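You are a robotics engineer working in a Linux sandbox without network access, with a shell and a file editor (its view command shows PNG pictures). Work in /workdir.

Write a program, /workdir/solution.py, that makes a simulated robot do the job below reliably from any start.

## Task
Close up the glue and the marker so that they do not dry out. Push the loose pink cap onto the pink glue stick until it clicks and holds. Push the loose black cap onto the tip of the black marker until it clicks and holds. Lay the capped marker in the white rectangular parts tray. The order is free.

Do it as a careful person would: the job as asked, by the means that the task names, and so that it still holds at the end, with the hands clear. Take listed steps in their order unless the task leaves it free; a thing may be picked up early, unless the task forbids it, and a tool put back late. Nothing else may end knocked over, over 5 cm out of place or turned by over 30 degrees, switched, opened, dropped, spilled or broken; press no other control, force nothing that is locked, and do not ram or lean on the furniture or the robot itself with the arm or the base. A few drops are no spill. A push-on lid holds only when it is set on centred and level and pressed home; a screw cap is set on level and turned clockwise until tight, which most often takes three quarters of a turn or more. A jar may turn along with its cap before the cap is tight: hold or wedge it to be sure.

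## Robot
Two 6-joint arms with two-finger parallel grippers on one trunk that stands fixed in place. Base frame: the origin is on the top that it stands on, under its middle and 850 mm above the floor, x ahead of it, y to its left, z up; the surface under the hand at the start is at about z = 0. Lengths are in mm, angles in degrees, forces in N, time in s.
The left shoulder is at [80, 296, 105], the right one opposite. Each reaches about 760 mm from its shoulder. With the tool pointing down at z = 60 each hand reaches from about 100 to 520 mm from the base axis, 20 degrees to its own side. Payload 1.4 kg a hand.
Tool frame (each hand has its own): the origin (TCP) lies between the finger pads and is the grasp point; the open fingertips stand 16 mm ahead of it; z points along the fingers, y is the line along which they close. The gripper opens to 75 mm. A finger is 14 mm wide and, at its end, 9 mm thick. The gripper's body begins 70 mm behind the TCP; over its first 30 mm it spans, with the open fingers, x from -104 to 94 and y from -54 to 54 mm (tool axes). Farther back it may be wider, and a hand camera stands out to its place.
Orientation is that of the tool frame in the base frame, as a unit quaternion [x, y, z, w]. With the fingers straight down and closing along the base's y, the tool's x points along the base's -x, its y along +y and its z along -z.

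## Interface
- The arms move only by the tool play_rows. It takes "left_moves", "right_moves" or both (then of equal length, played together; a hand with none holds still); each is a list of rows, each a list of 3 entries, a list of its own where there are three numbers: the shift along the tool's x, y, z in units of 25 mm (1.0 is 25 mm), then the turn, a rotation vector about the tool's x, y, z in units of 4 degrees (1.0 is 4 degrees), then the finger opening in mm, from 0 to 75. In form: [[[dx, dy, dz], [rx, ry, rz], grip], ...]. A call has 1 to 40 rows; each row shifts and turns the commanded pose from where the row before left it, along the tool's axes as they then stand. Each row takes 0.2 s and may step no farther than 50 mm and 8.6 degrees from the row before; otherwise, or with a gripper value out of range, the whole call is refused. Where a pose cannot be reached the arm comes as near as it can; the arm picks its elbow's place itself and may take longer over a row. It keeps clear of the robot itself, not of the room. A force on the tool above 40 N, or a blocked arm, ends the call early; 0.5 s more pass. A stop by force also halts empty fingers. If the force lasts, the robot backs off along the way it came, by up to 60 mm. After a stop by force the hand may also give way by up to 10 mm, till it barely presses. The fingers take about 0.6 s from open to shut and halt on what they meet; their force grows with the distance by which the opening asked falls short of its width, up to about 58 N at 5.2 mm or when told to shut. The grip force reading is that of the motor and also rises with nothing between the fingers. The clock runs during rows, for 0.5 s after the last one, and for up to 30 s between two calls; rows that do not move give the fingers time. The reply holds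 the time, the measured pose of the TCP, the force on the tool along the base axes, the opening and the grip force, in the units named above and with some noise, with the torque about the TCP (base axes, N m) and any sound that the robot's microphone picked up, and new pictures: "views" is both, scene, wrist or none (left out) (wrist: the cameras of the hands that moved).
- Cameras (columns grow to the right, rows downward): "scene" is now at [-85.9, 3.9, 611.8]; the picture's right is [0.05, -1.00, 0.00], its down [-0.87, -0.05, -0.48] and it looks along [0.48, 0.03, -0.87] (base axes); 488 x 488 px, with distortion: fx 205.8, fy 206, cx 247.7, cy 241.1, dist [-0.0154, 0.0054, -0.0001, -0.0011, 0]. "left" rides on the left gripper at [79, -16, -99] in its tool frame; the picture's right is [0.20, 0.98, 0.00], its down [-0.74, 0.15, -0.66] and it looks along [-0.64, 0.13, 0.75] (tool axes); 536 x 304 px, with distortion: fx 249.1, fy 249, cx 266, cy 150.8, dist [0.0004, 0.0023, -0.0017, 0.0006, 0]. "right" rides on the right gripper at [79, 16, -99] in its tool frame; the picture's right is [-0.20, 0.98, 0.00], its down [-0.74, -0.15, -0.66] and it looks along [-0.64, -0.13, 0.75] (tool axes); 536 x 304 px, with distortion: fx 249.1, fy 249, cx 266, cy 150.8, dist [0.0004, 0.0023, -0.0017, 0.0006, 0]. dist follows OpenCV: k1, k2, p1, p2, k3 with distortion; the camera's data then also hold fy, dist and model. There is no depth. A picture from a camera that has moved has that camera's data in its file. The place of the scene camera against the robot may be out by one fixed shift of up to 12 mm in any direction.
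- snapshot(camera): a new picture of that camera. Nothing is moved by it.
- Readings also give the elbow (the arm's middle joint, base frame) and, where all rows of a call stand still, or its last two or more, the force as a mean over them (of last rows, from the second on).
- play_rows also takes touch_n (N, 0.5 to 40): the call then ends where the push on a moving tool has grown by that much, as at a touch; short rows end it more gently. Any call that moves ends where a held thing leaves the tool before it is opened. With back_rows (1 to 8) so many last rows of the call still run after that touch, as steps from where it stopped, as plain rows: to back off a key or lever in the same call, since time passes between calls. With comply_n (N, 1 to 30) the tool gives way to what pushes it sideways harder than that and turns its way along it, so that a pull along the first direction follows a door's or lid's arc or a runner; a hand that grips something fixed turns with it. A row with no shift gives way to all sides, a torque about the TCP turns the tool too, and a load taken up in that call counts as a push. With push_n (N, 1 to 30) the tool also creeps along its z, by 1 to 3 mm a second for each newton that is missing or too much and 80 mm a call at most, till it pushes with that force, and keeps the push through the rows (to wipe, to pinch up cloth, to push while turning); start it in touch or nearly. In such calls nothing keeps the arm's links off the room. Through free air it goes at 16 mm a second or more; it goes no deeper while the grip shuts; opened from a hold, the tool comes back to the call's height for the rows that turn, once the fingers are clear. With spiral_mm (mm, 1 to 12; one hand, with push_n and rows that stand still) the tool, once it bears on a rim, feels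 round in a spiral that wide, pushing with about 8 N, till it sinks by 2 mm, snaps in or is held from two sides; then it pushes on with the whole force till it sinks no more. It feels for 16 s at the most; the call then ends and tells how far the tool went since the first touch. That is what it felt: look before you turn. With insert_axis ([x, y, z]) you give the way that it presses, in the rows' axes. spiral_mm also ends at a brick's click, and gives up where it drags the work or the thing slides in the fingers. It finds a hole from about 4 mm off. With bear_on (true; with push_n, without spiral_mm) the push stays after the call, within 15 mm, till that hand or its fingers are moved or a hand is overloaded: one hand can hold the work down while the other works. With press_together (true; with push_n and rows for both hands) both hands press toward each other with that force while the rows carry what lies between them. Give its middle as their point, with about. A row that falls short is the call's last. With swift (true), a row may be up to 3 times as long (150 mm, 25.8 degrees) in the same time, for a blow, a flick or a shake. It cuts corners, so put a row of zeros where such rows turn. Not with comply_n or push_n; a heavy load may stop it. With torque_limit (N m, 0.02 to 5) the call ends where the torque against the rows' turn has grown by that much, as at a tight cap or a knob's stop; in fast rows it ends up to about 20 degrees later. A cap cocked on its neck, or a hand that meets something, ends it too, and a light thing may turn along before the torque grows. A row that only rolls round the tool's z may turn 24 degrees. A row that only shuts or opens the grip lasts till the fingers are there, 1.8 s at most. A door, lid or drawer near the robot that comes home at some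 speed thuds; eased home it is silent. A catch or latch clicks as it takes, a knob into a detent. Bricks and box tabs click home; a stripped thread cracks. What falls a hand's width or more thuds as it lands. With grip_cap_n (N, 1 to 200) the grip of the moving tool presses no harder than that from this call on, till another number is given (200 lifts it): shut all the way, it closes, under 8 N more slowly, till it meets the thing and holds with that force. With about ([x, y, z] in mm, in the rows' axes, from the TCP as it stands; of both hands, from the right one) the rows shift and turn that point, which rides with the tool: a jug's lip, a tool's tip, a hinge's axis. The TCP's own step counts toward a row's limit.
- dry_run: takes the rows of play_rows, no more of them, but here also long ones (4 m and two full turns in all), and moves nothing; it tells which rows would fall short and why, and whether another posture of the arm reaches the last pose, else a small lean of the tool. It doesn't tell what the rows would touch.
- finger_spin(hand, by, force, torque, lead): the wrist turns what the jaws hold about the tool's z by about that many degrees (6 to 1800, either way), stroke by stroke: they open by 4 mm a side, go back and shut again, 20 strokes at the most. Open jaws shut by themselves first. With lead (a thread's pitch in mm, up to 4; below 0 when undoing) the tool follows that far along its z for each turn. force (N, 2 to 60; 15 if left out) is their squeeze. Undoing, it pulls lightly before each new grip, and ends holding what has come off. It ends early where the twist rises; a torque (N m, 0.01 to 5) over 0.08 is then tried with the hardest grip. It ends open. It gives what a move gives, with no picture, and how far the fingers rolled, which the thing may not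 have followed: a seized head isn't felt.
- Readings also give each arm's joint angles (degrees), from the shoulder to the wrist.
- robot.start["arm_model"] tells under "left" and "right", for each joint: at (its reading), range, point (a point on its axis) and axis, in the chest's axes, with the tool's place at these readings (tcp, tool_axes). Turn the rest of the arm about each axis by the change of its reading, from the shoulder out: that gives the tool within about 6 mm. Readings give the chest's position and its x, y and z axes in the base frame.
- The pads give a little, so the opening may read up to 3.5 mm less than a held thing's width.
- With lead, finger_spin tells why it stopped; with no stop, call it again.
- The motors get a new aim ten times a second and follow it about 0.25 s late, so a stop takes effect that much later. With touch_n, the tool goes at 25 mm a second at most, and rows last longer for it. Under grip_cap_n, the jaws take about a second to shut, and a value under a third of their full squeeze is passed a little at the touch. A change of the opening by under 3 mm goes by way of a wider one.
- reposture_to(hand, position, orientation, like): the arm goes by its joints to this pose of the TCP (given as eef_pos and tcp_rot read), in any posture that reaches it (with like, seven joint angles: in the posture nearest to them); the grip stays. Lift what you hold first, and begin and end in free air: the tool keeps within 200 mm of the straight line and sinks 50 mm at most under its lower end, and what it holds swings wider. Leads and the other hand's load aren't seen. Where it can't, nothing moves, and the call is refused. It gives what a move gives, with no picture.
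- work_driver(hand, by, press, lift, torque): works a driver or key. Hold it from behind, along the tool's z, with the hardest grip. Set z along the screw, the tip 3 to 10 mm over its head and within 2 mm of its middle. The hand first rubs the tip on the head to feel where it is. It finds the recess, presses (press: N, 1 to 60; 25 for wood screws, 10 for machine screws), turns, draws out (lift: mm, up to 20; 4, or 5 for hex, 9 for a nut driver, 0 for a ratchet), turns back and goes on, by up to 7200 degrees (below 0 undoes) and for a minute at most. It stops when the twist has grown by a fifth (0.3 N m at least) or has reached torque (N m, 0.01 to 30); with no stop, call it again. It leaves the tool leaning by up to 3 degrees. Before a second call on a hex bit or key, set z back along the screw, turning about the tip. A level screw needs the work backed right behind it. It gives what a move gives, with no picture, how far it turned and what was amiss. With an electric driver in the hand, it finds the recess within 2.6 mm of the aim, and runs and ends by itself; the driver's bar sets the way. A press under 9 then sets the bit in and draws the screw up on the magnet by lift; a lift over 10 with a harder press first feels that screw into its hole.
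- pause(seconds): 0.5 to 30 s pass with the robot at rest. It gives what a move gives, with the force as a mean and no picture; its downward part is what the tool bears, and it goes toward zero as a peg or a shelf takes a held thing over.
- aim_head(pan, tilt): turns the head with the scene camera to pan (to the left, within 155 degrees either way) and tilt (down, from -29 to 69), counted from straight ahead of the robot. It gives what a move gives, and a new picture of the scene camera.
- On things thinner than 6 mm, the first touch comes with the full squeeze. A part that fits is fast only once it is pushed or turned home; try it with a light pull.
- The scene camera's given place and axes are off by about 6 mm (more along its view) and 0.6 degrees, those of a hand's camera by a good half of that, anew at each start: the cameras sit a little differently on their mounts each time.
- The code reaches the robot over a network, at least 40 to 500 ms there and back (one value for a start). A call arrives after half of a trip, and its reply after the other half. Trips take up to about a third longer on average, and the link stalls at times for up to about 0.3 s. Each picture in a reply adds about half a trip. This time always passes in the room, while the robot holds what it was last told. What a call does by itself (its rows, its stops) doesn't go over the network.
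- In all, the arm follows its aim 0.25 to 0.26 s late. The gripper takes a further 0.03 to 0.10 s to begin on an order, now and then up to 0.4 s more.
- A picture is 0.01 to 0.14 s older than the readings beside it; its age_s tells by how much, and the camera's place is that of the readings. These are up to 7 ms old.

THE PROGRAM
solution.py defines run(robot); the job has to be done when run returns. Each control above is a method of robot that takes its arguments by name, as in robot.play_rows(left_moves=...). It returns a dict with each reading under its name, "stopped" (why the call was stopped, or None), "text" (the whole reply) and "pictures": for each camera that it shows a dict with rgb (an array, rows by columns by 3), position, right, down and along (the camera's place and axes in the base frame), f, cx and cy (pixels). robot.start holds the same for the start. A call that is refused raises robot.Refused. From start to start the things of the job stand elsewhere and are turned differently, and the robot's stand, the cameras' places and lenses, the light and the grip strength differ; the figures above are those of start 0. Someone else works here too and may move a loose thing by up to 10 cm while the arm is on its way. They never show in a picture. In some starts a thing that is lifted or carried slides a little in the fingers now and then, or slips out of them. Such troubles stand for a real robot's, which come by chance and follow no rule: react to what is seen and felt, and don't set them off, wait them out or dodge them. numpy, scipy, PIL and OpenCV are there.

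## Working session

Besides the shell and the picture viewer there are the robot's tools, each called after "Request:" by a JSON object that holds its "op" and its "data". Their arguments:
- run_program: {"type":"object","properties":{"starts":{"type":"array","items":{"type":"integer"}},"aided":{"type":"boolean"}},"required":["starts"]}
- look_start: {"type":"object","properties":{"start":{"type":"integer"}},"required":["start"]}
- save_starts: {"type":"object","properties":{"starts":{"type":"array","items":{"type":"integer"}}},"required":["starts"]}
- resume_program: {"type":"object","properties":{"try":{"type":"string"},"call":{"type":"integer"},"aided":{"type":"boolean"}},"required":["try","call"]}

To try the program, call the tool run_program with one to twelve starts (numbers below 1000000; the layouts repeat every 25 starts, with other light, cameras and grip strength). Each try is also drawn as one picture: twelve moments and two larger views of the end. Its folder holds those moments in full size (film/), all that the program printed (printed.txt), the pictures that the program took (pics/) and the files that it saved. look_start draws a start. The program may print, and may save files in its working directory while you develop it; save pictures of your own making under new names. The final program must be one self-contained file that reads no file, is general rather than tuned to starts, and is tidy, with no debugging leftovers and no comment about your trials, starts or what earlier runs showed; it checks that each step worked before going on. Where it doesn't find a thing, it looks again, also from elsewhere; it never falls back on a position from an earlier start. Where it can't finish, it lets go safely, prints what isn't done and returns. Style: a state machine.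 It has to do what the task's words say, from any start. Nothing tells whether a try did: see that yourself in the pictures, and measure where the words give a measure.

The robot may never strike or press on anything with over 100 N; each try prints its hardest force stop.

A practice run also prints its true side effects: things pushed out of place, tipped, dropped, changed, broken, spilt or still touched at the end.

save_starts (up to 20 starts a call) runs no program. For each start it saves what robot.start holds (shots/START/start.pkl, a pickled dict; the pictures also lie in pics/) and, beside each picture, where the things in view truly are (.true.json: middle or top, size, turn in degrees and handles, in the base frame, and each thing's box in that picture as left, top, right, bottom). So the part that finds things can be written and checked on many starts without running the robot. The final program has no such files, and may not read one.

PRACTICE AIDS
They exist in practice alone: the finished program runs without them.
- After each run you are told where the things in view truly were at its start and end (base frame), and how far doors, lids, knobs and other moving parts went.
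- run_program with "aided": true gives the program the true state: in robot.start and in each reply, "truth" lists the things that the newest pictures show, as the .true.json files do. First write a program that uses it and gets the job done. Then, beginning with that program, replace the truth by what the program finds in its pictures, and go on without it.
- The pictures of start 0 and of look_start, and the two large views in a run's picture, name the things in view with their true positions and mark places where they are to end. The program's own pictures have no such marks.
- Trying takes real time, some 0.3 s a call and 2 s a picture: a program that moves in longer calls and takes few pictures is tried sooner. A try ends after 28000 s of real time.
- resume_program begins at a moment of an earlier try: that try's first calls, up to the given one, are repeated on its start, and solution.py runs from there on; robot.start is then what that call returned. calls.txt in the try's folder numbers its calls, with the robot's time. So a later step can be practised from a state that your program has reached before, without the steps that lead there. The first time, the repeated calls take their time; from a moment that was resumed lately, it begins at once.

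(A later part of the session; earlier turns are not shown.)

```bash
cd /workdir; cat src/50_arm.py src/55_rig.py src/60_space.py
```

```text
# ---------------------------------------------------------------- arms

DOWN = np.diag([-1.0, 1.0, -1.0])
LINK = 55.0  # radius of the arm round its spine
STIFFNESS = np.array([300.0, 300.0, 300.0, 22.0, 12.0, 12.0])  # of the joints, N m per radian


def attitude(yaw, pitch=0.0, lean=0.0):
    """Fingers down, camera at the back as seen along yaw; pitch tips the fingers forward."""
    return about(Z, yaw) @ about(-Y, pitch) @ about(X, lean) @ DOWN


def spin(axis, radians):
    return Rotation.from_rotvec(np.outer(radians, axis))


def angle_about(axis, a, b):
    return np.arctan2(np.cross(a, b) @ axis, dot(a, b) - (a @ axis) * (b @ axis))


class Chain:
    """Kinematics of one arm: a base joint, three parallel joints, a tilt and a roll."""

    def __init__(self, model, chest):
        used = [i for i, (low, high) in enumerate(model["range"]) if high > low]
        self.zero = np.array(model["at"], float)[used]
        self.range = np.array(model["range"], float)[used]
        self.points = np.array(model["point"], float)[used] + chest
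        self.axes = unit(np.array(model["axis"], float)[used])
        u, _, vt = np.linalg.svd(np.array(model["tool_axes"], float).T)
        self.home = frame(u @ vt, np.array(model["tcp"]) + chest)
        self.base = self.points[0] * (1, 1, 0)
        self.crossing = self.points[4] - across(self.points[4] - self.points[5], self.axes[5])

    def _moves(self, angles):
        """How each link has moved from where the model shows it."""
        moves = [np.eye(4)]
        for point, axis, angle in zip(self.points, self.axes, np.transpose(angles - self.zero)):
            moves.append(moves[-1] @ pinned(about(axis, angle), point, point))
        return moves[1:]

    def pose(self, angles):
        return self._moves(angles)[-1] @ self.home

    def spine(self, angles):
        """Points along the middle of the base, the upper arm, the forearm and the wrist."""
        _, shoulder, elbow, wrist, tilt, _ = map(carry, self._moves(angles), self.points)
        centres = [a + share * (b - a) for a, b in ((shoulder, elbow), (elbow, wrist))
                   for share in (0.25, 0.5, 0.75, 1.0)]
        return np.stack([0 * shoulder + self.base + 50 * Z, shoulder] + centres + [tilt], -2)

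    def outreach(self, angles):
        """How far the wrist is out from the zone over the base where the arm loses its way."""
        moves = self._moves(angles)
        outward = moves[0][..., :3, :3] @ unit(across(self.crossing - self.base, Z))
        return dot(carry(moves[4], self.crossing) - self.base, outward) - 35

    def braced(self, pose, point, force):
        """The command under which the soft joints stay at pose and push with a force (N).

        The force and the point where it acts are given in the tool frame.
        """
        angles = self.solve(pose)[0][0]
        place, push = carry(pose, point), pose[:3, :3] @ force
        torques = [np.cross(move[:3, :3] @ axis, (place - carry(move, at)) / 1000) @ push
                   for move, axis, at in zip(self._moves(angles), self.axes, self.points)]
        strained = angles + np.degrees(torques / STIFFNESS)
        return pose @ inverse(self.pose(angles)) @ self.pose(strained)

    def solve(self, poses):
        """Joint angles for each pose, and the degrees left to the nearest joint limit."""
        move = np.reshape(poses, (-1, 4, 4)) @ inverse(self.home)
        base, shoulder, elbow, wrist, _, _ = self.points
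        up, side, _, _, tilt_axis, roll_axis = self.axes
        goal = carry(move, self.crossing)
        swing = angle_about(up, self.crossing - base, goal - base)
        goal = spin(up, -swing).apply(goal - base) + base
        rest = spin(up, -swing) * Rotation.from_matrix(move[:, :3, :3])
        pointing = rest.apply(roll_axis)
        sense = np.sign(np.cross(tilt_axis, roll_axis) @ side)
        tilt = sense * (np.arcsin((pointing @ side).clip(-1, 1)) - np.arcsin(roll_axis @ side))
        pitch = angle_about(side, spin(tilt_axis, tilt).apply(roll_axis), pointing)
        roll = angle_about(roll_axis, side,
                           (spin(tilt_axis, -tilt) * spin(side, -pitch) * rest).apply(side))
        span = goal - spin(side, pitch).apply(self.crossing - wrist) - shoulder
        upper, fore = elbow - shoulder, wrist - elbow
        cosine = (dot(span, span) - upper @ upper - fore @ fore) / (2 * norm(upper) * norm(fore))
        bent = angle_about(side, upper, fore)
        bend = np.sign(bent) * np.arccos(cosine.clip(-1, 1)) - bent
        lift = angle_about(side, upper + spin(side, bend).apply(fore), span)
        angles = self.zero + np.degrees([swing, lift, bend, pitch - lift - bend, tilt, roll]).T
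        middle = self.range.mean(1)
        angles = (angles - middle + 180) % 360 - 180 + middle
        room = np.minimum(angles - self.range[:, 0], self.range[:, 1] - angles).min(1)
        straight = np.degrees(np.arccos(cosine.clip(-1, 1))) - 60 * (cosine - 1).clip(0)
        return angles, np.min([room, straight - 15, self.outreach(angles) / 3], axis=0)


def hand_points(hand, opening):
    """Points on the outside of a hand, in its tool frame."""
    points = []
    for z in (17, 10, 2, -8, -20, -34, -48, -62):
        far = np.interp(z, (-62, -45, -20, 17), (-100, -60, -34, -8))
        thick = np.interp(z, (-50, -11, 17), (25, 9, 5))
        for x in np.linspace(7, far, int((7 - far) / 16) + 2):
            out = opening / 2 + thick * (1 if z > -12 else max(0.4, 1 + x / 100))
            points += [(x, s * y, z) for s in (1, -1) for y in (opening / 2, out)]
    points += itertools.product(np.linspace(-104, 12, 7), np.linspace(-54, 54, 7), [-66])
    points += itertools.product(np.linspace(-104, 12, 4), np.linspace(-54, 54, 4), [-95])
    for x, y, z in itertools.product((62, 79, 96), (-18, 0, 18), (-84, -118)):
        points.append((x, y - 16 * SIDE[hand], z))
    points += itertools.product((0, 20, 40), [-16 * SIDE[hand]], (-104, -122))
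    for angle, z in itertools.product(range(0, 360, 45), (-125, -160, -195)):
        points.append(heading(angle) * 36 + (-44, 0, z))
    return np.array(points, float)


HELD_BACK = 6.0  # the shortfall that shows the tool to have met something


class Setback(Exception):
    """A step did not work out."""


def line(start, goal, step=40.0, sweep=7.0):
    """Poses in even steps along the straight way from start to goal."""
    count = max(norm(goal[:3, 3] - start[:3, 3]) / step,
                norm(turn_vector(goal[:3, :3] @ start[:3, :3].T)) / sweep)
    count = int(count) + 1
    return [between(start, goal, (i + 1) / count) for i in range(count)]


class Rig:
    """The robot's arms and cameras, with what was last asked of them and last read."""

    def __init__(self, robot):
        self.robot, self.reply = robot, robot.start
        chest = np.array(robot.start["chest position"], float)
        self.chains = {hand: Chain(robot.start["arm_model"][hand], chest) for hand in HANDS}
        self.command = {hand: self.tool(hand) for hand in HANDS}
        self.grip = {hand: min(self.opening(hand), 75.0) for hand in HANDS}
        self.mounts = dict.fromkeys(HANDS)
        self.errors = {hand: np.zeros(6) for hand in HANDS}
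        self.clicked = False

    def tool(self, hand):
        return frame(Rotation.from_quat(self.reply[hand + "_tcp_rot"]).as_matrix(),
                     self.reply[hand + "_eef_pos"])

    def true_tool(self, hand):
        return erred(self.tool(hand), self.errors[hand])

    def opening(self, hand):
        return float(self.reply[hand + "_opening"])

    def _listen(self, reply):
        for sound in re.findall("snap|click|pop", reply.get("heard", "")):
            self.clicked = sound != "pop"
        return reply

    def view(self, camera):
        picture = self._listen(self.robot.snapshot(camera=camera))["pictures"][camera]
        if camera not in HANDS:
            return View(picture)
        return View(picture, camera, self.tool(camera), self.mounts[camera], self.opening(camera))

    def play(self, paths):
        """Lead each hand through its poses; a hand with fewer waits at its last."""
        count = max(len(path) for path in paths.values())
        for first in range(0, count, 40):
            self.reply = self.robot.play_rows(**{
                hand + "_moves": [self._row(hand, path[min(i, len(path) - 1)])
                                  for i in range(first, min(first + 40, count))]
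                for hand, path in paths.items()})
            self._listen(self.reply)
            if self.reply["stopped"] or "out of reach" in self.reply["text"]:
                self.command.update({hand: self.tool(hand) for hand in paths})
                raise Setback(f"a move ended early ({self.reply['stopped'] or 'out of reach'})")

    def _row(self, hand, pose):
        step = inverse(self.command[hand]) @ pose
        self.command[hand] = pose
        return [(step[:3, 3] / 25).tolist(), (turn_vector(step[:3, :3]) / 4).tolist(),
                float(self.grip[hand])]

    def move(self, hand, *poses, step=35.0):
        legs = zip((self.command[hand], *poses), poses)
        self.play({hand: [pose for start, goal in legs for pose in line(start, goal, step)]})

    def set_grip(self, hand, opening):
        self.grip[hand] = opening
        self.play({hand: [self.command[hand]]})

    def aimed(self, hand, goal):
        """The command that brings the true tool to goal."""
        return self.command[hand] @ inverse(self.true_tool(hand)) @ goal

    def steer(self, hand, goal, within=1.0, step=12.0):
        """Bring the true tool to goal, making up for what the soft joints fall short.

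        Where something holds the tool back, it is left there without pushing. Returns how far
        it fell short.
        """
        plain = self.aimed(hand, goal)
        for attempt in range(3):
            self.move(hand, self.aimed(hand, goal), step=step)
            miss = goal[:3, 3] - self.true_tool(hand)[:3, 3]
            if norm(miss) < within or (attempt and norm(miss) > HELD_BACK):
                break
        if norm(miss) > within + 1.2:
            self.move(hand, shifted(plain, -miss))
        return norm(miss)

    def lower(self, hand, depth):
        """Sink the tool in short steps by depth, or till the table holds it back."""
        heights = [self.tool(hand)[2, 3]]
        for _ in range(depth // 2):
            self.move(hand, shifted(self.command[hand], -2 * Z))
            heights.append(self.tool(hand)[2, 3])
            if len(heights) > 2 and heights[-3] - heights[-1] < 1.3:
                self.move(hand, shifted(self.command[hand], 2 * Z))
                return


# ---------------------------------------------------------------- free space
# A margin of 1 is ample room; at 0 there is none.

AMPLE_ANGLE, AMPLE_GAP = 14.0, 25.0  # to a joint's limit, to an obstacle
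VOXELS = np.stack(np.meshgrid(np.arange(100, 621, 8.0), np.arange(-520, 521, 8.0),
                              np.arange(4, 160, 10.0), indexing="ij"), -1)
# Points on the robot's pole and on the plates that its arms stand on.
STAND = np.array([(-5 - 0.21 * z, 0, z) + np.interp(z, (60, 140), (56, 26)) * heading(angle)
                  for z in range(0, 520, 12) for angle in range(0, 360, 20)]
                 + [(x, side * y, 8) for x in range(20, 91, 14) for y in range(200, 401, 14)
                    for side in SIDE.values()])
SPHERE = np.array([np.sqrt(1 - z * z) * heading(137.5 * i) + z * Z
                   for i, z in enumerate(np.linspace(-0.98, 0.98, 60))])


class Clutter:
    """Where other things may stand: as high as their outlines in the head's pictures allow.

    Red parts lie flat and the green pallet is low; what is blue or dark may be tall.
    """

    def __init__(self):
        self.marked = np.zeros(VOXELS.shape[:3], bool)

    def update(self, sight, things):
        red, green, blue = np.moveaxis(sight.view.even, -1, 0)
        dark = sight.view.even.max(2) < 0.3
        tall = np.select([red > 1.6 * green + 0.1, green > 1.4 * blue + 0.1,
                          dark | (blue > 1.4 * red + 0.1)], [8.0, 58.0, 160.0]).astype(np.float32)
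        tall = cv2.morphologyEx(tall * (1 - sight.hidden), cv2.MORPH_CLOSE, np.ones((21, 21)))
        pixels = sight.view.project(VOXELS)
        seen = sight.shows(pixels)
        self.marked[seen] = (sample(tall, pixels) > VOXELS[..., 2])[seen]
        for thing in things:
            self.marked[thing.distance(VOXELS[:, :, 0]) < 28] = False

    def points(self):
        return VOXELS[np.logical_and.accumulate(self.marked, axis=2)]


def nearest(tree, points, limit=50):
    """For each set of points, the least distance to those of a tree, up to a limit."""
    return tree.query(points, distance_upper_bound=limit)[0].min(-1).clip(None, limit)


def narrowed(margin, judge):
    """The margins, lowered by a costlier judge of those that still leave room."""
    live = np.flatnonzero(margin > 0)
    if len(live):
        margin[live] = np.minimum(margin[live], judge(live))
    return margin


class Space:
    """The room that one arm has. points ride on its tool; those marked low may near the table.

    failures are the tool poses at which a step went wrong before.
    """

    def __init__(self, chain, points, low, obstacles, failures=()):
        self.chain, self.points, self.low, self.tree = chain, points, low, cKDTree(obstacles)
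        self.failures = failures

    def clearance(self, angles):
        """The least gap between the arm and anything else, for each set of joint angles."""
        points = carry(self.chain.pose(angles), self.points)
        to_base = np.maximum(norm((points - self.chain.base)[..., :2]) - 55, points[..., 2] - 160)
        return np.min([nearest(self.tree, points), points[:, ~self.low, 2].min(1), to_base.min(1),
                       nearest(self.tree, self.chain.spine(angles)[:, 5:], 100) - LINK,
                       self.chain.outreach(angles)], axis=0)

    def reach(self, *stages):
        """The margin to the joints' limits over some stages, each a stack of poses."""
        return np.min([self.chain.solve(poses)[1] for poses in stages], axis=0) / AMPLE_ANGLE

    def narrow(self, margin, *stages):
        """The margins, lowered by the reach, the clearance and the failures at these stages."""
        margin = np.minimum(margin, self.reach(*stages))
        for poses in stages:
            narrowed(margin, lambda i: self.clearance(self.chain.solve(poses[i])[0]) / AMPLE_GAP)
        for failure in self.failures:
            apart = carry(np.array(stages), 150 * np.eye(3)) - carry(failure, 150 * np.eye(3))
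            margin -= 0.4 * np.exp(-(apart ** 2).sum((2, 3)).min(0) / 100 ** 2)
        return margin


class Pair:
    """The room that the two arms leave each other, and each other's cameras."""

    def __init__(self, rig, openings):
        self.chains, self.eyes = rig.chains, {hand: rig.mounts[hand][:3, 3] for hand in HANDS}
        self.trees = {hand: cKDTree(hand_points(hand, openings[hand])) for hand in HANDS}

    def _gap(self, hand, poses, points, limit=50):
        return nearest(self.trees[hand], carry(inverse(poses[hand]), points), limit)

    def clearance(self, poses):
        spines = {hand: chain.spine(chain.solve(poses[hand])[0])
                  for hand, chain in self.chains.items()}
        gaps = [self._gap("right", poses, carry(poses["left"], self.trees["left"].data)),
                norm(spines["left"][:, None] - spines["right"][:, :, None]).min((1, 2)) - 2 * LINK]
        gaps += [self._gap(hand, poses, spines[OTHER[hand]], 100) - LINK for hand in HANDS]
        return np.min(gaps, axis=0)

    def sight(self, poses, target, axis):
        """The margin by which both cameras see a point on an axis, from above and two sides."""
        rays = {hand: carry(poses[hand], self.eyes[hand]) - target for hand in HANDS}
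        sides = [unit(across(ray, axis)) for ray in rays.values()]
        margins = [norm(np.cross(*sides)) / 0.4 - 1]
        for hand, ray in rays.items():
            way = target[..., None, :] + np.linspace(0.15, 1, 16)[:, None] * ray[:, None]
            margins += [unit(ray)[:, 2] / 0.33, self._gap(OTHER[hand], poses, way) / 8 - 0.5]
        return np.min(margins, axis=0)
```

```bash
cd /workdir; cat src/65_plan.py
```

```text
# ---------------------------------------------------------------- planning

RANDOM = np.random.default_rng(0)
ENOUGH = 0.3  # the least margin of a plan that is carried out
SLACK = 22.0  # how much wider than a thing the fingers open
BERTH = 8.0  # the extra room that is left round the glue stick, which topples easily

# Where a hand waits: out of the way, and with a load where that would fall on bare table.
PARK = {hand: frame(attitude(10 * SIDE[hand], 35), (220, 330 * SIDE[hand], 190)) for hand in HANDS}
HOLD = {"left": frame(attitude(5, 3), (260, 340, 90)),
        "right": frame(attitude(40, 25), (195, -140, 170))}

# Poses on the way to a grasp, in the frame of the tool at the grasp.
NEAR, BACK, LOOK = offset((0, 0, -35)), offset((0, 0, -70)), offset((35, 0, -110))

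# Where along its axis a thing is gripped, and the slant (least, best, most) that its working end
# then has: the angle from the fingers' direction toward the hand's camera.
Grip = collections.namedtuple("Grip", "station sense slants")
GRIPS = {GLUE_CAP: Grip(25, -1, (18, 27, 44)), MARKER_CAP: Grip(25, -1, (18, 30, 70)),
         MARKER: Grip(76, 1, (62, 84, 104)), CLOSED_MARKER: Grip(64, 1, (-180, 105, 180)),
         GLUE: Grip(42, 1, (84, 95, 115)), CLOSED_GLUE: Grip(91, -1, (18, 27, 44))}
STANDABLE = (-50, 60)  # the slants with which a thing can be stood on its working end

# A cap, its body and the two as one. Along the body, the cap's mouth passes the neck's end at
# gate, if it is no more than play off centre, and is home at seat.
Closure = collections.namedtuple("Closure", "cap body closed gate seat play")
GLUE_CLOSURE = Closure(GLUE_CAP, GLUE, CLOSED_GLUE, 87.6, 66.5, 1.2)
MARKER_CLOSURE = Closure(MARKER_CAP, MARKER, CLOSED_MARKER, 108.2, 93.0, 0.8)
STAND_OFF = 44.0  # between a cap's mouth and its body's tip, before they have been measured

Plan = collections.namedtuple("Plan", "margin pose")


def search(rate, *spans, count=900, rounds=5):
    """The best-rated point within the spans and its rating, by sampling ever closer round it."""
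    low, high = np.transpose(spans)
    points = RANDOM.uniform(low, high, (count, len(spans)))
    for step in range(rounds):
        merit = rate(*points.T)
        best = points[np.argsort(-merit)[:8]]
        scatter = RANDOM.normal(size=(min(count // 3, 400), len(spans))) * (high - low) / 10
        points = np.vstack([best, best[RANDOM.integers(8, size=len(scatter))]
                            + scatter * 0.6 ** step]).clip(low, high)
    return merit.max(), best[:1].T


def slant(thing, tool):
    end = GRIPS[thing.shape].sense * thing.axis
    return np.degrees(np.arctan2(dot(end, tool[..., :3, 0]), dot(end, tool[..., :3, 2])))


def misgrip(load):
    """By how many degrees a load's slant lies beyond what is usable; below 0 if it is within."""
    least, _, most = GRIPS[load.shape].slants
    return np.abs(slant(load, np.eye(4)) - (least + most) / 2) - (most - least) / 2


class Planner:
    """Chooses poses and ways that leave the arms ample room among the things as last seen."""

    def __init__(self, rig, things, clutter):
        self.rig, self.things, self.clutter = rig, things, clutter
        self.goals = {}  # where each hand was last sent
        self.failures = {hand: [] for hand in HANDS}
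        self.homes = {}  # where the things that have a place of their own are set down

    def note_failure(self):
        """Have later plans shun the poses to which the hands were last sent."""
        while self.goals:
            hand, goal = self.goals.popitem()
            self.failures[hand].append(goal)

    def load(self, hand):
        return next((thing for thing in self.things.values() if thing.hand == hand), None)

    def on_table(self):
        return [thing for thing in self.things.values() if not thing.hand]

    def rest(self, hand):
        return (HOLD if self.load(hand) else PARK)[hand]

    def _load_points(self, hand):
        load = self.load(hand)
        return load.surface() if load else np.zeros((0, 3))

    def arm(self, hand, pose):
        """The spine of an arm, and points on its hand and load, with its tool at pose."""
        chain, opening = self.rig.chains[hand], self.rig.grip[hand] or self.rig.opening(hand)
        points = np.vstack([hand_points(hand, opening), self._load_points(hand)])
        return chain.spine(chain.solve(pose)[0][0]), carry(pose, points)

    def _obstacles(self, skip=None, arms=()):
        """Points on all that is about, but for one shape; arms holds pairs of hand and pose."""
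        parts = [STAND, self.clutter.points()]
        for thing in self.on_table():
            if thing.shape is not skip:
                parts.append(thing.surface())
                if thing.shape in (GLUE, CLOSED_GLUE):
                    parts.append((thing.surface()[:, None] + BERTH * SPHERE[::5]).reshape(-1, 3))
        for spine, points in itertools.starmap(self.arm, arms):
            parts += [points, (spine[:, None] + LINK * SPHERE).reshape(-1, 3)]
        return np.vstack(parts)

    def _work_space(self, hand, opening, extra, skip=None, alone=True):
        """For work near the table; alone, with the other arm at rest."""
        points = np.vstack([hand_points(hand, opening), extra])
        low = (points[:, 2] > -12) | (np.arange(len(points)) >= len(points) - len(extra))
        arms = [(OTHER[hand], self.rest(OTHER[hand]))] if alone else []
        obstacles = self._obstacles(skip, arms)
        return Space(self.rig.chains[hand], points, low, obstacles, self.failures[hand])

    def route(self, hand, goal):
        """The poses of a way to goal, bent round what is in between; None if there is none."""
        chain, other, self.goals[hand] = self.rig.chains[hand], OTHER[hand], goal
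        obstacles = self._obstacles(arms=[(other, self.rig.tool(other))])
        own = self.arm(hand, np.eye(4))[1]
        space = Space(chain, own, np.zeros(len(own), bool), obstacles)
        ends = chain.solve([self.rig.command[hand], goal])[0]
        share = np.linspace(0, 1, 20)[:, None]
        first, last = space.clearance(ends)
        wanted = np.minimum(first + 200 * share, last + 200 * (1 - share)).clip(None, 38)[:, 0]

        def way(*bends, share=share):
            bend = np.sin(np.pi * share).clip(0) ** 0.8 * np.transpose(bends)[:, None]
            return (ends[0] + share * (ends[1] - ends[0]) + bend).clip(*(chain.range + (1, -1)).T)

        def gaps(*bends):
            return space.clearance(way(*bends).reshape(-1, 6)).reshape(-1, len(share))

        def rate(*bends):
            lack = (wanted - gaps(*bends)).clip(0)
            heights = chain.pose(way(*bends).reshape(-1, 6))[:, 2, 3].reshape(lack.shape)
            rise = (heights.max(1) - heights[:, [0, -1]].max(1)) * bool(self.load(hand))
            return -lack.max(1) - lack.mean(1) - norm(np.transpose(bends)) / 8 - rise / 12

        bends = np.zeros((6, 1))
        if rate(*bends) < -6:
            bends = max((rate(*bends)[0], bends), search(rate, *[(-35, 35)] * 6, count=90),
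                        key=lambda found: found[0])[1]
        if gaps(*bends).min() < min(6, first - 2):
            return None
        count = int((np.abs(ends[1] - ends[0]) + 2 * np.abs(bends[:, 0])).max() / 3.5) + 2
        poses = chain.pose(way(*bends, share=np.linspace(0, 1, count)[:, None])[0])
        return [*poses[1:-1], goal]

    def _grasping(self, shape, hand, usable=True):
        """A function that gives the grasps of a thing at some yaws and pitches, with margins.

        A usable grasp is one to work with or, where a lying thing offers none, one to stand it
        up with. Any other only has to let the thing be laid down: it may slide along and lean.
        """
        station, _, (least, best, most) = GRIPS[shape]
        sight_line = np.outer(np.linspace(0.3, 1, 6), self.rig.mounts[hand][:3, 3])
        space = self._work_space(hand, 2 * shape.radius + SLACK, sight_line, skip=shape)

        def grasps(thing, yaw, pitch, slide=0.0, lean=0.0):
            if thing.upright:
                rot, depth = attitude(yaw, pitch), 8
                place = thing.middle * (1, 1, 0) + station * Z
            else:
                yaw = bearing(thing.axis) + 180 * (yaw > 0)
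                rot = about(thing.axis, lean) @ attitude(yaw, pitch)
                raised = (shape.radius + SLACK / 2 + 3) * np.abs(rot[..., 2, 1])
                depth = (19 - pitch / 18 - shape.radius + raised) / np.cos(np.radians(pitch))
                middle = shape.barrel / 2
                place = thing.point(station if usable else middle + slide * (middle - 10))
            poses = frame(rot, place - times(depth, rot[..., 2]))
            found = slant(thing, poses)
            if not usable:
                fits, cost = True, np.abs(pitch - (28 if thing.upright else 5)) / 150
                cost += slide ** 2 / 8 + np.abs(lean) / 60
            elif most < STANDABLE[1] and not thing.upright:
                spare = np.minimum(found - STANDABLE[0], STANDABLE[1] - found)
                fits, cost = spare > 0, (5 - spare).clip(0) / 50
            else:
                fits, cost = (least < found) & (found < most), np.abs(found - best) / 150
            margin = np.where(fits, 1.0, -9.0)
            return space.narrow(margin, poses, poses @ NEAR, poses @ LOOK) - cost, poses
        return grasps

    def grasp(self, thing, hand, usable=True):
        grasps = self._grasping(thing.shape, hand, usable)
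        spans = [(-180, 180), (-32, 46)] + [(-1, 1), (-18, 18)] * (not usable)
        margin, best = search(lambda *p: grasps(thing, *p)[0], *spans, count=450 * len(spans))
        return Plan(margin, grasps(thing, *best)[1][0])

    def viewing(self, hand, point, outward, reach):
        """A tool pose at which the hand's camera faces a point from a side and a distance."""
        eye = self.rig.mounts[hand][:3, 3]
        aim = eye - reach * unit(eye)
        space = self._work_space(hand, 75, np.outer(np.linspace(0.3, 1, 6), eye))

        def viewings(yaw, pitch, lean):
            poses = pinned(attitude(yaw, pitch, lean), aim, point)
            rays = unit(carry(poses, eye) - point)
            tips = carry(poses, space.points)[..., 2].min(1)
            margins = [rays @ outward / 0.3 - 1.4, rays[:, 2] / 0.2 - 1.5, tips / 12 - 1]
            margin = space.narrow(np.min(margins, axis=0).clip(None, 1), poses, poses @ BACK)
            return margin - np.abs(lean) / 300, poses

        margin, best = search(lambda *p: viewings(*p)[0], (-180, 180), (-20, 40), (-30, 30),
                              count=2000)
        return Plan(margin, viewings(*best)[1][0])

    def setting(self, hand, taker=None):
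        """A tool pose that sets the hand's load on the table, where the taker can grasp it.

        The load is stood up if that can be done, or else laid down. It may be let go at an
        incline from which it sinks onto its foot or its side.
        """
        load = self.load(hand)
        shape = load.shape
        space = self._work_space(hand, 2 * shape.radius + SLACK, load.surface())
        grasps = taker and self._grasping(shape, taker)
        steady = 0.62 * np.degrees(np.arctan(2 * shape.radius / shape.length))
        home, leash = (self.homes[shape], 100) if shape in self.homes else ((290, 40, 0), 1200)

        def settings(upright, x, y, yaw, incline, *grasp):
            place = times(x, X) + times(y, Y)
            if upright:
                tilt = incline * steady / 45
                thing = Thing(shape, frame(about(Z, yaw), place))
                lift = shape.radius * np.abs(np.sin(np.radians(tilt)))
                released = Thing(shape, thing.pose @ frame(about(Y, tilt), times(lift, Z)))
            else:
                thing = lying(shape, place + shape.radius * Z, yaw)
                lift = shape.length / 2 * np.abs(np.sin(np.radians(incline)))
                released = lying(shape, thing.middle + times(lift, Z), yaw, incline)
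            poses = released.pose @ inverse(load.pose)
            sunk = (-carry(poses, space.points[space.low])[..., 2].min(1)).clip(0)
            poses = shifted(poses, times(sunk, Z))
            taken = taker and not (upright and shape is GLUE)
            margin = grasps(thing, *grasp)[0] if taken else np.ones(len(x))
            margin = space.narrow(margin, poses, poses @ NEAR, poses @ LOOK)
            crowding = (140 - nearest(space.tree, place[:, None], 140)) / 150
            cost = crowding + norm(place - home) / leash + (incline / 85) ** 2
            return margin - cost, poses, cost

        for upright in (False,) if shape in (MARKER, CLOSED_MARKER) else (True, False):
            _, best = search(lambda *p: settings(upright, *p)[0], (150, 420), (-250, 260),
                             (-180, 180), (-45, 45), (-180, 180), (-32, 46), count=8000)
            merit, poses, cost = settings(upright, *best)
            if merit + cost > 1.5 * ENOUGH:
                break
        return Plan((merit + cost)[0], poses[0])

    def laying(self, hand):
        """A tool pose that holds the hand's load just over the floor of the tray."""
        load, tray = self.load(hand), self.things[TRAY]
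        radius, half = load.shape.radius, load.shape.length / 2
        space = self._work_space(hand, 2 * radius + SLACK / 2, np.zeros((0, 3)))

        def layings(x, y, yaw, incline, roll, drop):
            height = Tray.FLOOR + radius + drop + half * np.abs(np.sin(np.radians(incline)))
            thing = lying(load.shape, np.column_stack([x, y, height]), yaw, incline)
            poses = tray.pose @ thing.pose @ frame(about(Z, roll), 0 * Z) @ inverse(load.pose)
            spare = Tray.spare(thing)
            tips = carry(poses, space.points[space.low])[..., 2].min(1) - Tray.FLOOR
            margin = np.minimum(spare / 10, tips + 0.5).clip(None, 1)
            margin = space.narrow(margin, poses, poses @ NEAR, poses @ LOOK)
            return margin - (height - Tray.FLOOR - radius) / 60, poses

        margin, best = search(lambda *p: layings(*p)[0], (-5, 5), (-15, 15), (-180, 180),
                              (-20, 20), (-40, 40), (3, 14), count=6000, rounds=7)
        return Plan(margin, layings(*best)[1][0])

    def reaches_stick(self, hand):
        """Whether a hand could put the pink cap on the stick where that stands."""
        mouth = about(Y, 30) @ Z
        cap = Thing(GLUE_CAP, axis_frame(-mouth, 8 * Z + GRIPS[GLUE_CAP].station * mouth, Y), hand)
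        planner = Planner(self.rig, {**self.things, GLUE_CAP: cap}, self.clutter)
        return planner.meeting(GLUE_CLOSURE, count=5000, rounds=5).margin > ENOUGH

    def meeting(self, closure, count=20000, rounds=9):
        """Tool poses at which the cap stands off the tip of its body, seen by both cameras.

        A body that is held comes to meet the cap. One that stands is watched by the free hand.
        """
        cap, body = self.things[closure.cap], self.things[closure.body]
        hand, other, tip = cap.hand, OTHER[cap.hand], body.shape.length
        openings = {hand: 2 * cap.shape.radius, other: 2 * body.shape.radius if body.hand else 75}
        pair = Pair(self.rig, openings)
        spaces = {
            hand: self._work_space(hand, openings[hand] + SLACK, cap.surface(), body.shape, False),
            other: self._work_space(other, openings[other], self._load_points(other), None, False)}
        eye = self.rig.mounts[other][:3, 3]

        def held(x, y, z, yaw, incline, roll):
            poses = (lying(body.shape, np.column_stack([x, y, z]), yaw, incline).pose
                     @ frame(about(Z, roll), 0 * Z))
            under = np.column_stack([x, y, 0 * z + 50])[:, None]
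            crowding = (170 - nearest(spaces[other].tree, under, 170)) / 350
            return poses, poses @ inverse(body.pose), z / 800 + crowding

        def standing(yaw, pitch, lean, reach, dip):
            rot = attitude(yaw, pitch, lean)
            aim = eye - times(reach, about(Y, dip) @ unit(eye))
            return body.pose, frame(rot, body.point(tip) - dot(rot, aim[:, None])), reach / 500

        def meetings(roll, *where):
            place, other_poses, cost = (held if body.hand else standing)(*where)
            far, seated = ({other: other_poses,
                            hand: place @ frame(about(Z, roll), height * Z) @ inverse(cap.pose)}
                           for height in (tip + STAND_OFF, closure.seat))
            target = np.broadcast_to(carry(place, closure.seat * Z), (len(roll), 3))
            axis = np.broadcast_to(place[..., :3, 2], target.shape)
            margin = np.minimum(spaces[other].reach(other_poses), 1)
            margin = np.minimum(margin, spaces[hand].reach(far[hand], seated[hand]))

            def some(poses, i):
                return {side: poses[side][i] for side in HANDS}

            narrowed(margin, lambda i: pair.sight(some(seated, i), target[i], axis[i]))
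            narrowed(margin, lambda i: pair.clearance(some(far, i)) / AMPLE_GAP - 0.4)
            narrowed(margin, lambda i: pair.clearance(some(seated, i)) / (AMPLE_GAP / 2))
            margin = spaces[other].narrow(margin, other_poses)
            margin = spaces[hand].narrow(margin, far[hand], seated[hand], seated[hand] @ BACK)
            return margin - cost, far, cost

        spans = ([(220, 420), (-130, 220), (70, 200), (-180, 180), (-40, 50), (-100, 100)]
                 if body.hand else [(-130, 130), (10, 48), (-25, 25), (160, 300), (-12, 12)])
        _, best = search(lambda *p: meetings(*p)[0], (-180, 180), *spans,
                         count=count, rounds=rounds)
        merit, far, cost = meetings(*best)
        return Plan((merit + cost)[0], {side: far[side][0] for side in HANDS})
```

```bash
cd /workdir; cat src/70_skills.py
```

```text
# ---------------------------------------------------------------- skills

OVER_BARE_TABLE = {hand: frame(attitude(-55 * SIDE[hand], 8), (276, 221 * SIDE[hand], 160))
                   for hand in HANDS}
ASIDE = {hand: frame(attitude(70 * SIDE[hand], 40), (130, 500 * SIDE[hand], 240)) for hand in HANDS}
PEERING = {hand: frame(attitude(-40 * SIDE[hand], 18), (230, 160 * SIDE[hand], 195))
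           for hand in HANDS}

# The cameras that search the table, in turn, and where the hands go for it.
LOOKOUTS = ((["scene"], {}), (["scene"], PARK), (["scene"], ASIDE), (["scene", *HANDS], PEERING))
SURE = 0.6  # the merit of a find that ends the search
HOLLOW = {MARKER_CAP: 1.6, GLUE_CAP: 1.1}  # the hollowness between a closed and an open end


class Skills:
    """What the hands can do with the things. Each skill checks itself and raises Setback."""

    def __init__(self, robot):
        self.rig = Rig(robot)
        self.things = {}
        self.planner = Planner(self.rig, self.things, Clutter())
        self.ways_out = {}  # for a hand at work, the pose to which it can back off
        self.misses = []  # look-alikes, and finds that a hand's camera did not bear out
        self.last_places = {}  # where each thing was last seen from close by, or held

    # -- seeing

    def calibrate(self):
        """Find each hand camera's place on its tool from pictures of its fingers."""
        rig = self.rig
        rig.play({hand: line(rig.command[hand], OVER_BARE_TABLE[hand]) for hand in HANDS})
        wide = {hand: rig.view(hand) for hand in HANDS}
        rig.grip.update(dict.fromkeys(HANDS, 25.0))
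        rig.play({hand: [rig.command[hand]] for hand in HANDS})
        for hand in HANDS:
            rig.mounts[hand], support = calibrate_mount([wide[hand], rig.view(hand)])
        rig.grip.update(dict.fromkeys(HANDS, 75.0))
        rig.play({hand: line(rig.command[hand], PARK[hand]) for hand in HANDS})

    def _sight(self, camera):
        view = self.rig.view(camera)
        hidden = view.covered(STAND, 18)
        for hand in HANDS:
            spine, points = self.planner.arm(hand, self.rig.tool(hand))
            if hand != camera:
                hidden |= view.covered(spine, LINK + 15)
            hidden |= view.covered(points, 8 if hand == camera else 14)
        return Sight(view, hidden)

    def _candidates(self, sight, shape):
        """Rated places of a thing in a picture, and its last place: likely, if that is hidden."""
        known, found = self.things.get(shape), []
        if known:
            hidden = sight.shows(sight.view.project(known.surface())).mean() < 0.7
            found.append((SURE + 0.1 if hidden else 0.4, known))
        for merit, thing in sight.find(shape):
            if merit > 0.15:
                merit += 0.15 * (thing.upright != (shape in (MARKER, CLOSED_MARKER)))
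                merit += 0.1 * bool(known and known.matches(thing))
                merit -= 0.15 * sum(map(thing.matches, self.misses))
                strayed = norm(thing.middle - self.last_places.get(shape, thing.middle))
                found.append((merit - np.interp(strayed, (200, 550), (0, 0.35)), thing))
        return found

    def _settle(self, candidates, shapes):
        """Give each shape its likeliest place that no other has. Returns their merits."""
        merits = {}
        for shape in shapes:
            self.things.pop(shape, None)
        for merit, thing in sorted(candidates, key=lambda entry: -entry[0]):
            if merit > 0.35 and thing.shape not in self.things and not self._taken(thing):
                self.things[thing.shape], merits[thing.shape] = thing, merit
        return merits

    def _taken(self, thing):
        return any(other.distance(thing.surface()).min() < -3 or other.distance(thing.middle) < 8
                   for other in self.planner.on_table() if TRAY not in (other.shape, thing.shape))

    def survey(self, shapes):
        """Find things from the head. While one is in doubt, move the arms and look again."""
        candidates = []
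        for cameras, poses in LOOKOUTS:
            for hand, pose in poses.items():
                if poses is PEERING or not self.planner.load(hand):
                    self.travel(hand, pose)
            for camera in cameras:
                sight = self._sight(camera)
                for shape in shapes:
                    candidates += self._candidates(sight, shape)
                merits = self._settle(candidates, shapes)
                unsure = [shape for shape in shapes if merits.get(shape, 0) < SURE]
                if camera == "scene":
                    self.planner.clutter.update(sight, self.planner.on_table())
            if not unsure:
                break
        if not self.misses and not unsure:
            self.misses += 3 * [thing for merit, thing in candidates
                                if thing.shape is not TRAY and not self._taken(thing)]

    def measure(self, hands, shapes, doubt):
        """Fit things to new pictures of these hands' cameras."""
        things = [self.things[shape] for shape in shapes]
        others = [thing for thing in self.planner.on_table() if thing not in things]
        fit = best_fit(list(map(self.rig.view, hands)), things, doubt, self.rig.errors, others)
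        for i, thing in enumerate(things):
            if not any(fit.sees(hand, i) for hand in hands):
                if not thing.hand:
                    self.misses.append(self.things.pop(thing.shape))
                raise Setback(f"the {thing.shape.name} is not where it was expected")
        self.rig.errors.update(fit.errors)
        self.things.update(zip(shapes, fit.things))
        self.last_places.update((thing.shape, thing.middle) for thing in fit.placed)
        return fit

    # -- moving

    def check_load(self, hand):
        load = self.planner.load(hand)
        if load:
            self.last_places[load.shape] = self.rig.tool(hand)[:3, 3] * (1, 1, 0)
            if abs(self.rig.opening(hand) - 2 * load.shape.radius) > 5:
                del self.things[load.shape]
                raise Setback(f"the {load.shape.name} is not in the {hand} hand")

    def travel(self, hand, goal):
        if np.allclose(self.rig.command[hand], goal):
            return
        route = self.planner.route(hand, goal)
        if route is None:
            raise Setback(f"the {hand} hand has no free way")
        self.rig.errors[hand] = np.zeros(6)
        self.rig.move(hand, *route)
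        self.check_load(hand)

    def back_off(self, hand):
        if hand in self.ways_out:
            self.rig.move(hand, *self.ways_out.pop(hand), step=20)

    def park(self, hand):
        self.back_off(hand)
        self.travel(hand, self.planner.rest(hand))

    def approach(self, hand, pose, shapes):
        """Bring the tool by sight to a pose that was planned for the first of these things."""
        rig, shape = self.rig, shapes[0]
        relative = inverse(self.things[shape].pose) @ pose
        self.park(OTHER[hand])
        self.travel(hand, pose @ LOOK)
        self.measure([hand], shapes, 30)
        self.ways_out[hand] = [rig.command[hand]]
        if rig.steer(hand, self.things[shape].pose @ relative @ NEAR, 2, 25) > HELD_BACK:
            raise Setback(f"something is in the way to the {shape.name}")
        self.measure([hand], shapes, 7)
        self.ways_out[hand].insert(0, rig.command[hand])
        rig.steer(hand, self.things[shape].pose @ relative)
        return relative

    def _watch(self, point, outward, reach):
        """Bring an empty hand's camera to face a point. Returns that hand, or None."""
        free = [hand for hand in HANDS if not self.planner.load(hand)]
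        plans = {hand: self.planner.viewing(hand, point, outward, reach) for hand in free}
        hand = max(plans, key=lambda hand: plans[hand].margin)
        if plans[hand].margin < ENOUGH:
            return None
        self.rig.grip[hand] = 75.0
        self.park(OTHER[hand])
        self.back_off(hand)
        self.travel(hand, plans[hand].pose @ BACK)
        self.ways_out[hand] = [self.rig.command[hand]]
        return hand

    def examine(self, shape):
        """See from close by how a cap stands or lies, and which of its ends is open."""
        place = self.things[shape].middle * (1, 1, 0)
        hand = self._watch(place, Z, 185)
        if not hand:
            self.misses.append(self.things.pop(shape))
            raise Setback(f"the {shape.name} cannot be seen from close by")
        self.things[shape] = find_posture(self.rig.view(hand), shape, place)
        cap, = self.measure([hand], [shape], 30).things
        hollow = {}
        for height, outward in ((shape.length, cap.axis), (0.0, -cap.axis))[:2 - cap.upright]:
            hand = self._watch(cap.point(height), outward, 175)
            if hand:
                self.measure([hand], [shape], 30)
                self.rig.steer(hand, self.rig.command[hand] @ inverse(BACK), within=3, step=25)
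                hollow[height] = self.measure([hand], [shape], 8).hollowness(height)
        if not any(hollow.values()):
            raise Setback(f"no end of the {shape.name} can be seen")
        if (hollow.get(shape.length) or HOLLOW[shape]) > (hollow.get(0.0) or HOLLOW[shape]):
            self.things[shape] = self.things[shape].flipped()

    def pick(self, shape, hand, pose):
        rig = self.rig
        rig.grip[hand] = 2 * shape.radius + SLACK
        relative = self.approach(hand, shifted(pose, 4 * Z), [shape])
        for _ in range(3):
            thing, = self.measure([hand], [shape], 4).placed
            if norm((thing.pose @ relative - rig.true_tool(hand))[:3, 3]) < 2.5:
                break
            rig.steer(hand, thing.pose @ relative)
        rig.lower(hand, 4)
        if abs(pose[2, 1]) > 0.08:  # a leaning hand gets deeper once its lower finger has come in
            rig.set_grip(hand, 2 * shape.radius + 7)
            rig.lower(hand, 4)
        held = Thing(shape, inverse(rig.true_tool(hand)) @ thing.pose)
        rig.set_grip(hand, 0)
        pose = axis_frame(unit(across(held.axis, Y)), across(held.point(0), Y), -Z)
        self.things[shape] = Thing(shape, pose, hand)
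        self.check_load(hand)
        self.back_off(hand)
        self.check_load(hand)
        self.measure([hand], [shape], 6)

    def let_go(self, hand, slack=SLACK):
        """Open the fingers on a load that rests on something, and back off."""
        load = self.planner.load(hand)
        self.things[load.shape] = Thing(load.shape, self.rig.true_tool(hand) @ load.pose)
        self.rig.set_grip(hand, 2 * load.shape.radius + slack)
        self.back_off(hand)

    def lay_in_tray(self, hand, pose):
        self.approach(hand, shifted(pose, 4 * Z), [TRAY, CLOSED_MARKER])
        self.rig.lower(hand, 4)
        self.let_go(hand, SLACK / 2)
        marker = self.things[CLOSED_MARKER]
        middle = marker.middle * (1, 1, 0) + (Tray.FLOOR + marker.shape.radius) * Z
        self.things[CLOSED_MARKER] = lying(CLOSED_MARKER, middle, bearing(marker.axis))
        self.rig.set_grip(hand, 75)
        self.measure([hand], [CLOSED_MARKER, TRAY], 15)

    def set_down(self, hand, pose):
        """Lower the load to the table at a tool pose, and let go."""
        self.park(OTHER[hand])
        self.travel(hand, pose @ NEAR)
        self.ways_out[hand] = [pose @ NEAR, pose @ LOOK]
        self.rig.steer(hand, shifted(pose, 22 * Z), within=2)
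        self.rig.move(hand, shifted(self.rig.command[hand], -8 * Z))
        self.rig.lower(hand, 38)
        self.let_go(hand)

    def empty(self, hand):
        """Set down the hand's load, if it has one, and park it."""
        self.back_off(hand)
        if self.planner.load(hand):
            self.set_down(hand, self.planner.setting(hand).pose)
        self.park(hand)

    # -- capping

    def _cap_pose(self, closure, height):
        """The tool pose at which the cap is in line with its body, its mouth at this height."""
        cap, body = (self.placed(shape) for shape in closure[:2])
        tool = self.rig.true_tool(self.things[closure.cap].hand)
        return shifted(swung(tool, turn_between(cap.axis, body.axis), cap.point(0)),
                       body.point(height) - cap.point(0))

    def placed(self, shape):
        thing = self.things[shape]
        return Thing(shape, self.rig.true_tool(thing.hand) @ thing.pose) if thing.hand else thing

    def _mouth(self, closure):
        """The height of the cap's mouth along its body, its shift off the axis and its tilt."""
        cap, body = (self.placed(shape) for shape in closure[:2])
        shift = cap.point(0) - body.point(0)
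        return shift @ body.axis, across(shift, body.axis), angle_between(cap.axis, body.axis)

    def _gauge(self, closure, doubt=4):
        """Measure cap and body with both cameras. Returns how many of these four views are good."""
        for hand in HANDS:
            self.check_load(hand)
        fit = self.measure(HANDS, closure[:2], doubt)
        return sum(fit.sees(hand, i) for hand in HANDS for i in (0, 1))

    def _gauged_mouth(self, closure):
        if self._gauge(closure) < 4 and self._gauge(closure, 12) < 3:
            raise Setback(f"the {closure.cap.name} is not seen from both sides")
        return self._mouth(closure)

    def meet(self, closure, poses):
        """Bring the hands to their poses, and the cap nearer till both cameras see both things."""
        rig, hand, tip = self.rig, self.things[closure.cap].hand, closure.body.length
        if not self.things[closure.body].hand:
            rig.grip[OTHER[hand]] = 75.0
        self.park("left")
        for side in ("right", "left"):
            self.travel(side, poses[side])
        self.ways_out[hand], doubt = [poses[hand]], 45
        for gap in (26, 16, 12, 8, 8, 8, 8):
            views = self._gauge(closure, doubt)
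            if views == 4:
                return
            if views == 3:
                doubt = 20
            elif doubt > 20:
                rig.errors.update({side: np.zeros(6) for side in HANDS})
            rig.steer(hand, self._cap_pose(closure, tip + gap), step=8)
        raise Setback(f"the {closure.cap.name} is not seen from both sides")

    def _check_room(self, closure):
        """Make sure that the hands will not touch, as they do once a load has slid too far."""
        rig, hand = self.rig, self.things[closure.cap].hand
        poses = {hand: self._cap_pose(closure, closure.seat),
                 OTHER[hand]: rig.true_tool(OTHER[hand])}
        pair = Pair(rig, {side: rig.opening(side) for side in HANDS})
        if pair.clearance({side: pose[None] for side, pose in poses.items()}) < 6:
            raise Setback("the hands are in each other's way")

    def _line_up(self, closure, aim, play):
        """Steer the cap by sight till it is in line with its body, its mouth at a height."""
        for _ in range(5):
            self._check_room(closure)
            self.rig.steer(self.things[closure.cap].hand, self._cap_pose(closure, aim), 0.7, 6)
            height, off, tilt = self._gauged_mouth(closure)
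            if abs(height - aim) < 3 and norm(off) < play and tilt < 3 + play:
                return
        if abs(height - aim) > 4 or norm(off) > 2 * play:
            raise Setback(f"the {closure.cap.name} does not line up")

    def _nudge(self, closure, height, lead):
        hand = self.things[closure.cap].hand
        self.rig.move(hand, self.rig.aimed(hand, shifted(self._cap_pose(closure, height), lead)))

    def _creep(self, closure, aim, lead=0 * Z):
        """Slide the cap, led off the axis by a shift, in short steps to a height or to a jam."""
        asked = self._mouth(closure)[0]
        for _ in range(20):
            height, off, _ = self._mouth(closure)
            if height < aim + 1 or height > asked + 4.5:
                break
            step = 0 if norm(off - lead) > closure.play and 1 < height - closure.gate < 3 else 2
            self._nudge(closure, height - step, lead)
            asked -= step
        return self._gauged_mouth(closure)[0]

    def slide_on(self, closure):
        """Bring the cap in line with its body and slide it on, nearly to its seat.

        A cap that catches on the neck's end is drawn back and led the other way next time. On a
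        body that is held, and so cannot topple, it is first edged toward the middle.
        """
        hand, tip, past = self.things[closure.cap].hand, closure.body.length, closure.gate - 2.5
        self.ways_out[hand] = [self.rig.aimed(hand, self._cap_pose(closure, tip + STAND_OFF))]
        self.rig.clicked, lead = False, 0 * Z
        self._line_up(closure, tip + 14, 3.0)
        for _ in range(5):
            self._line_up(closure, tip + 6, 1.5)
            if self._creep(closure, closure.gate + 4) > closure.gate + 7.5:
                break
            height = self._creep(closure, closure.gate - 6, lead)
            miss = self._mouth(closure)[1]
            for _ in range(4 * bool(self.things[closure.body].hand)):
                if height > past:
                    self._nudge(closure, height - 0.5, -0.4 * self._mouth(closure)[1])
                    height = self._gauged_mouth(closure)[0]
            if height <= past:
                self._creep(closure, closure.seat + 4)
                if self.rig.clicked or self._mouth(closure)[2] < 7:
                    return
            lead = (0.5 * lead - 0.7 * miss).clip(-2, 2)
        raise Setback(f"the {closure.cap.name} does not go on")

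    def _ease(self, goals, rows=5):
        self.rig.play({hand: [between(self.rig.command[hand], goal, (i + 1) / rows)
                              for i in range(rows)] for hand, goal in goals.items()})

    def press_home(self, closure):
        """Press ever harder till the cap clicks. Then ease off, and see that it stays home."""
        rig, cap, body = self.rig, self.things[closure.cap], self.things[closure.body]
        seated = {cap.hand: rig.aimed(cap.hand, self._cap_pose(closure, closure.seat))}
        pushes = {cap.hand: (cap.point(0), -cap.axis)}
        if body.hand:
            seated[body.hand] = rig.command[body.hand]
            pushes[body.hand] = (body.point(closure.seat), body.axis)

        def push(force):
            self._ease({hand: rig.chains[hand].braced(seated[hand], point, force * way)
                        for hand, (point, way) in pushes.items()})

        for force in (5, 9, 13, 18, 24):
            if not rig.clicked:
                push(force)
        push(1 if rig.clicked else -5)
        height = self._gauged_mouth(closure)[0]
        if height > closure.seat + (4 if rig.clicked else 1.5):
            raise Setback(f"the {closure.cap.name} does not hold")

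    def hand_over(self, closure):
        """Leave the capped thing where it stands or in one hand, and back off with the other."""
        cap, body = self.things.pop(closure.cap), self.things.pop(closure.body)
        closed, giver = Thing(closure.closed, body.pose, body.hand), cap.hand
        if body.hand and closure is GLUE_CLOSURE:
            closed = Thing(closure.closed, cap.pose @ offset(-closure.seat * Z), cap.hand)
            giver = body.hand
        self.things[closure.closed] = closed
        self.ways_out[giver] = [self.rig.command[giver] @ BACK]
        self.rig.set_grip(giver, 2 * closure.body.radius + SLACK)
        self.park(giver)
```

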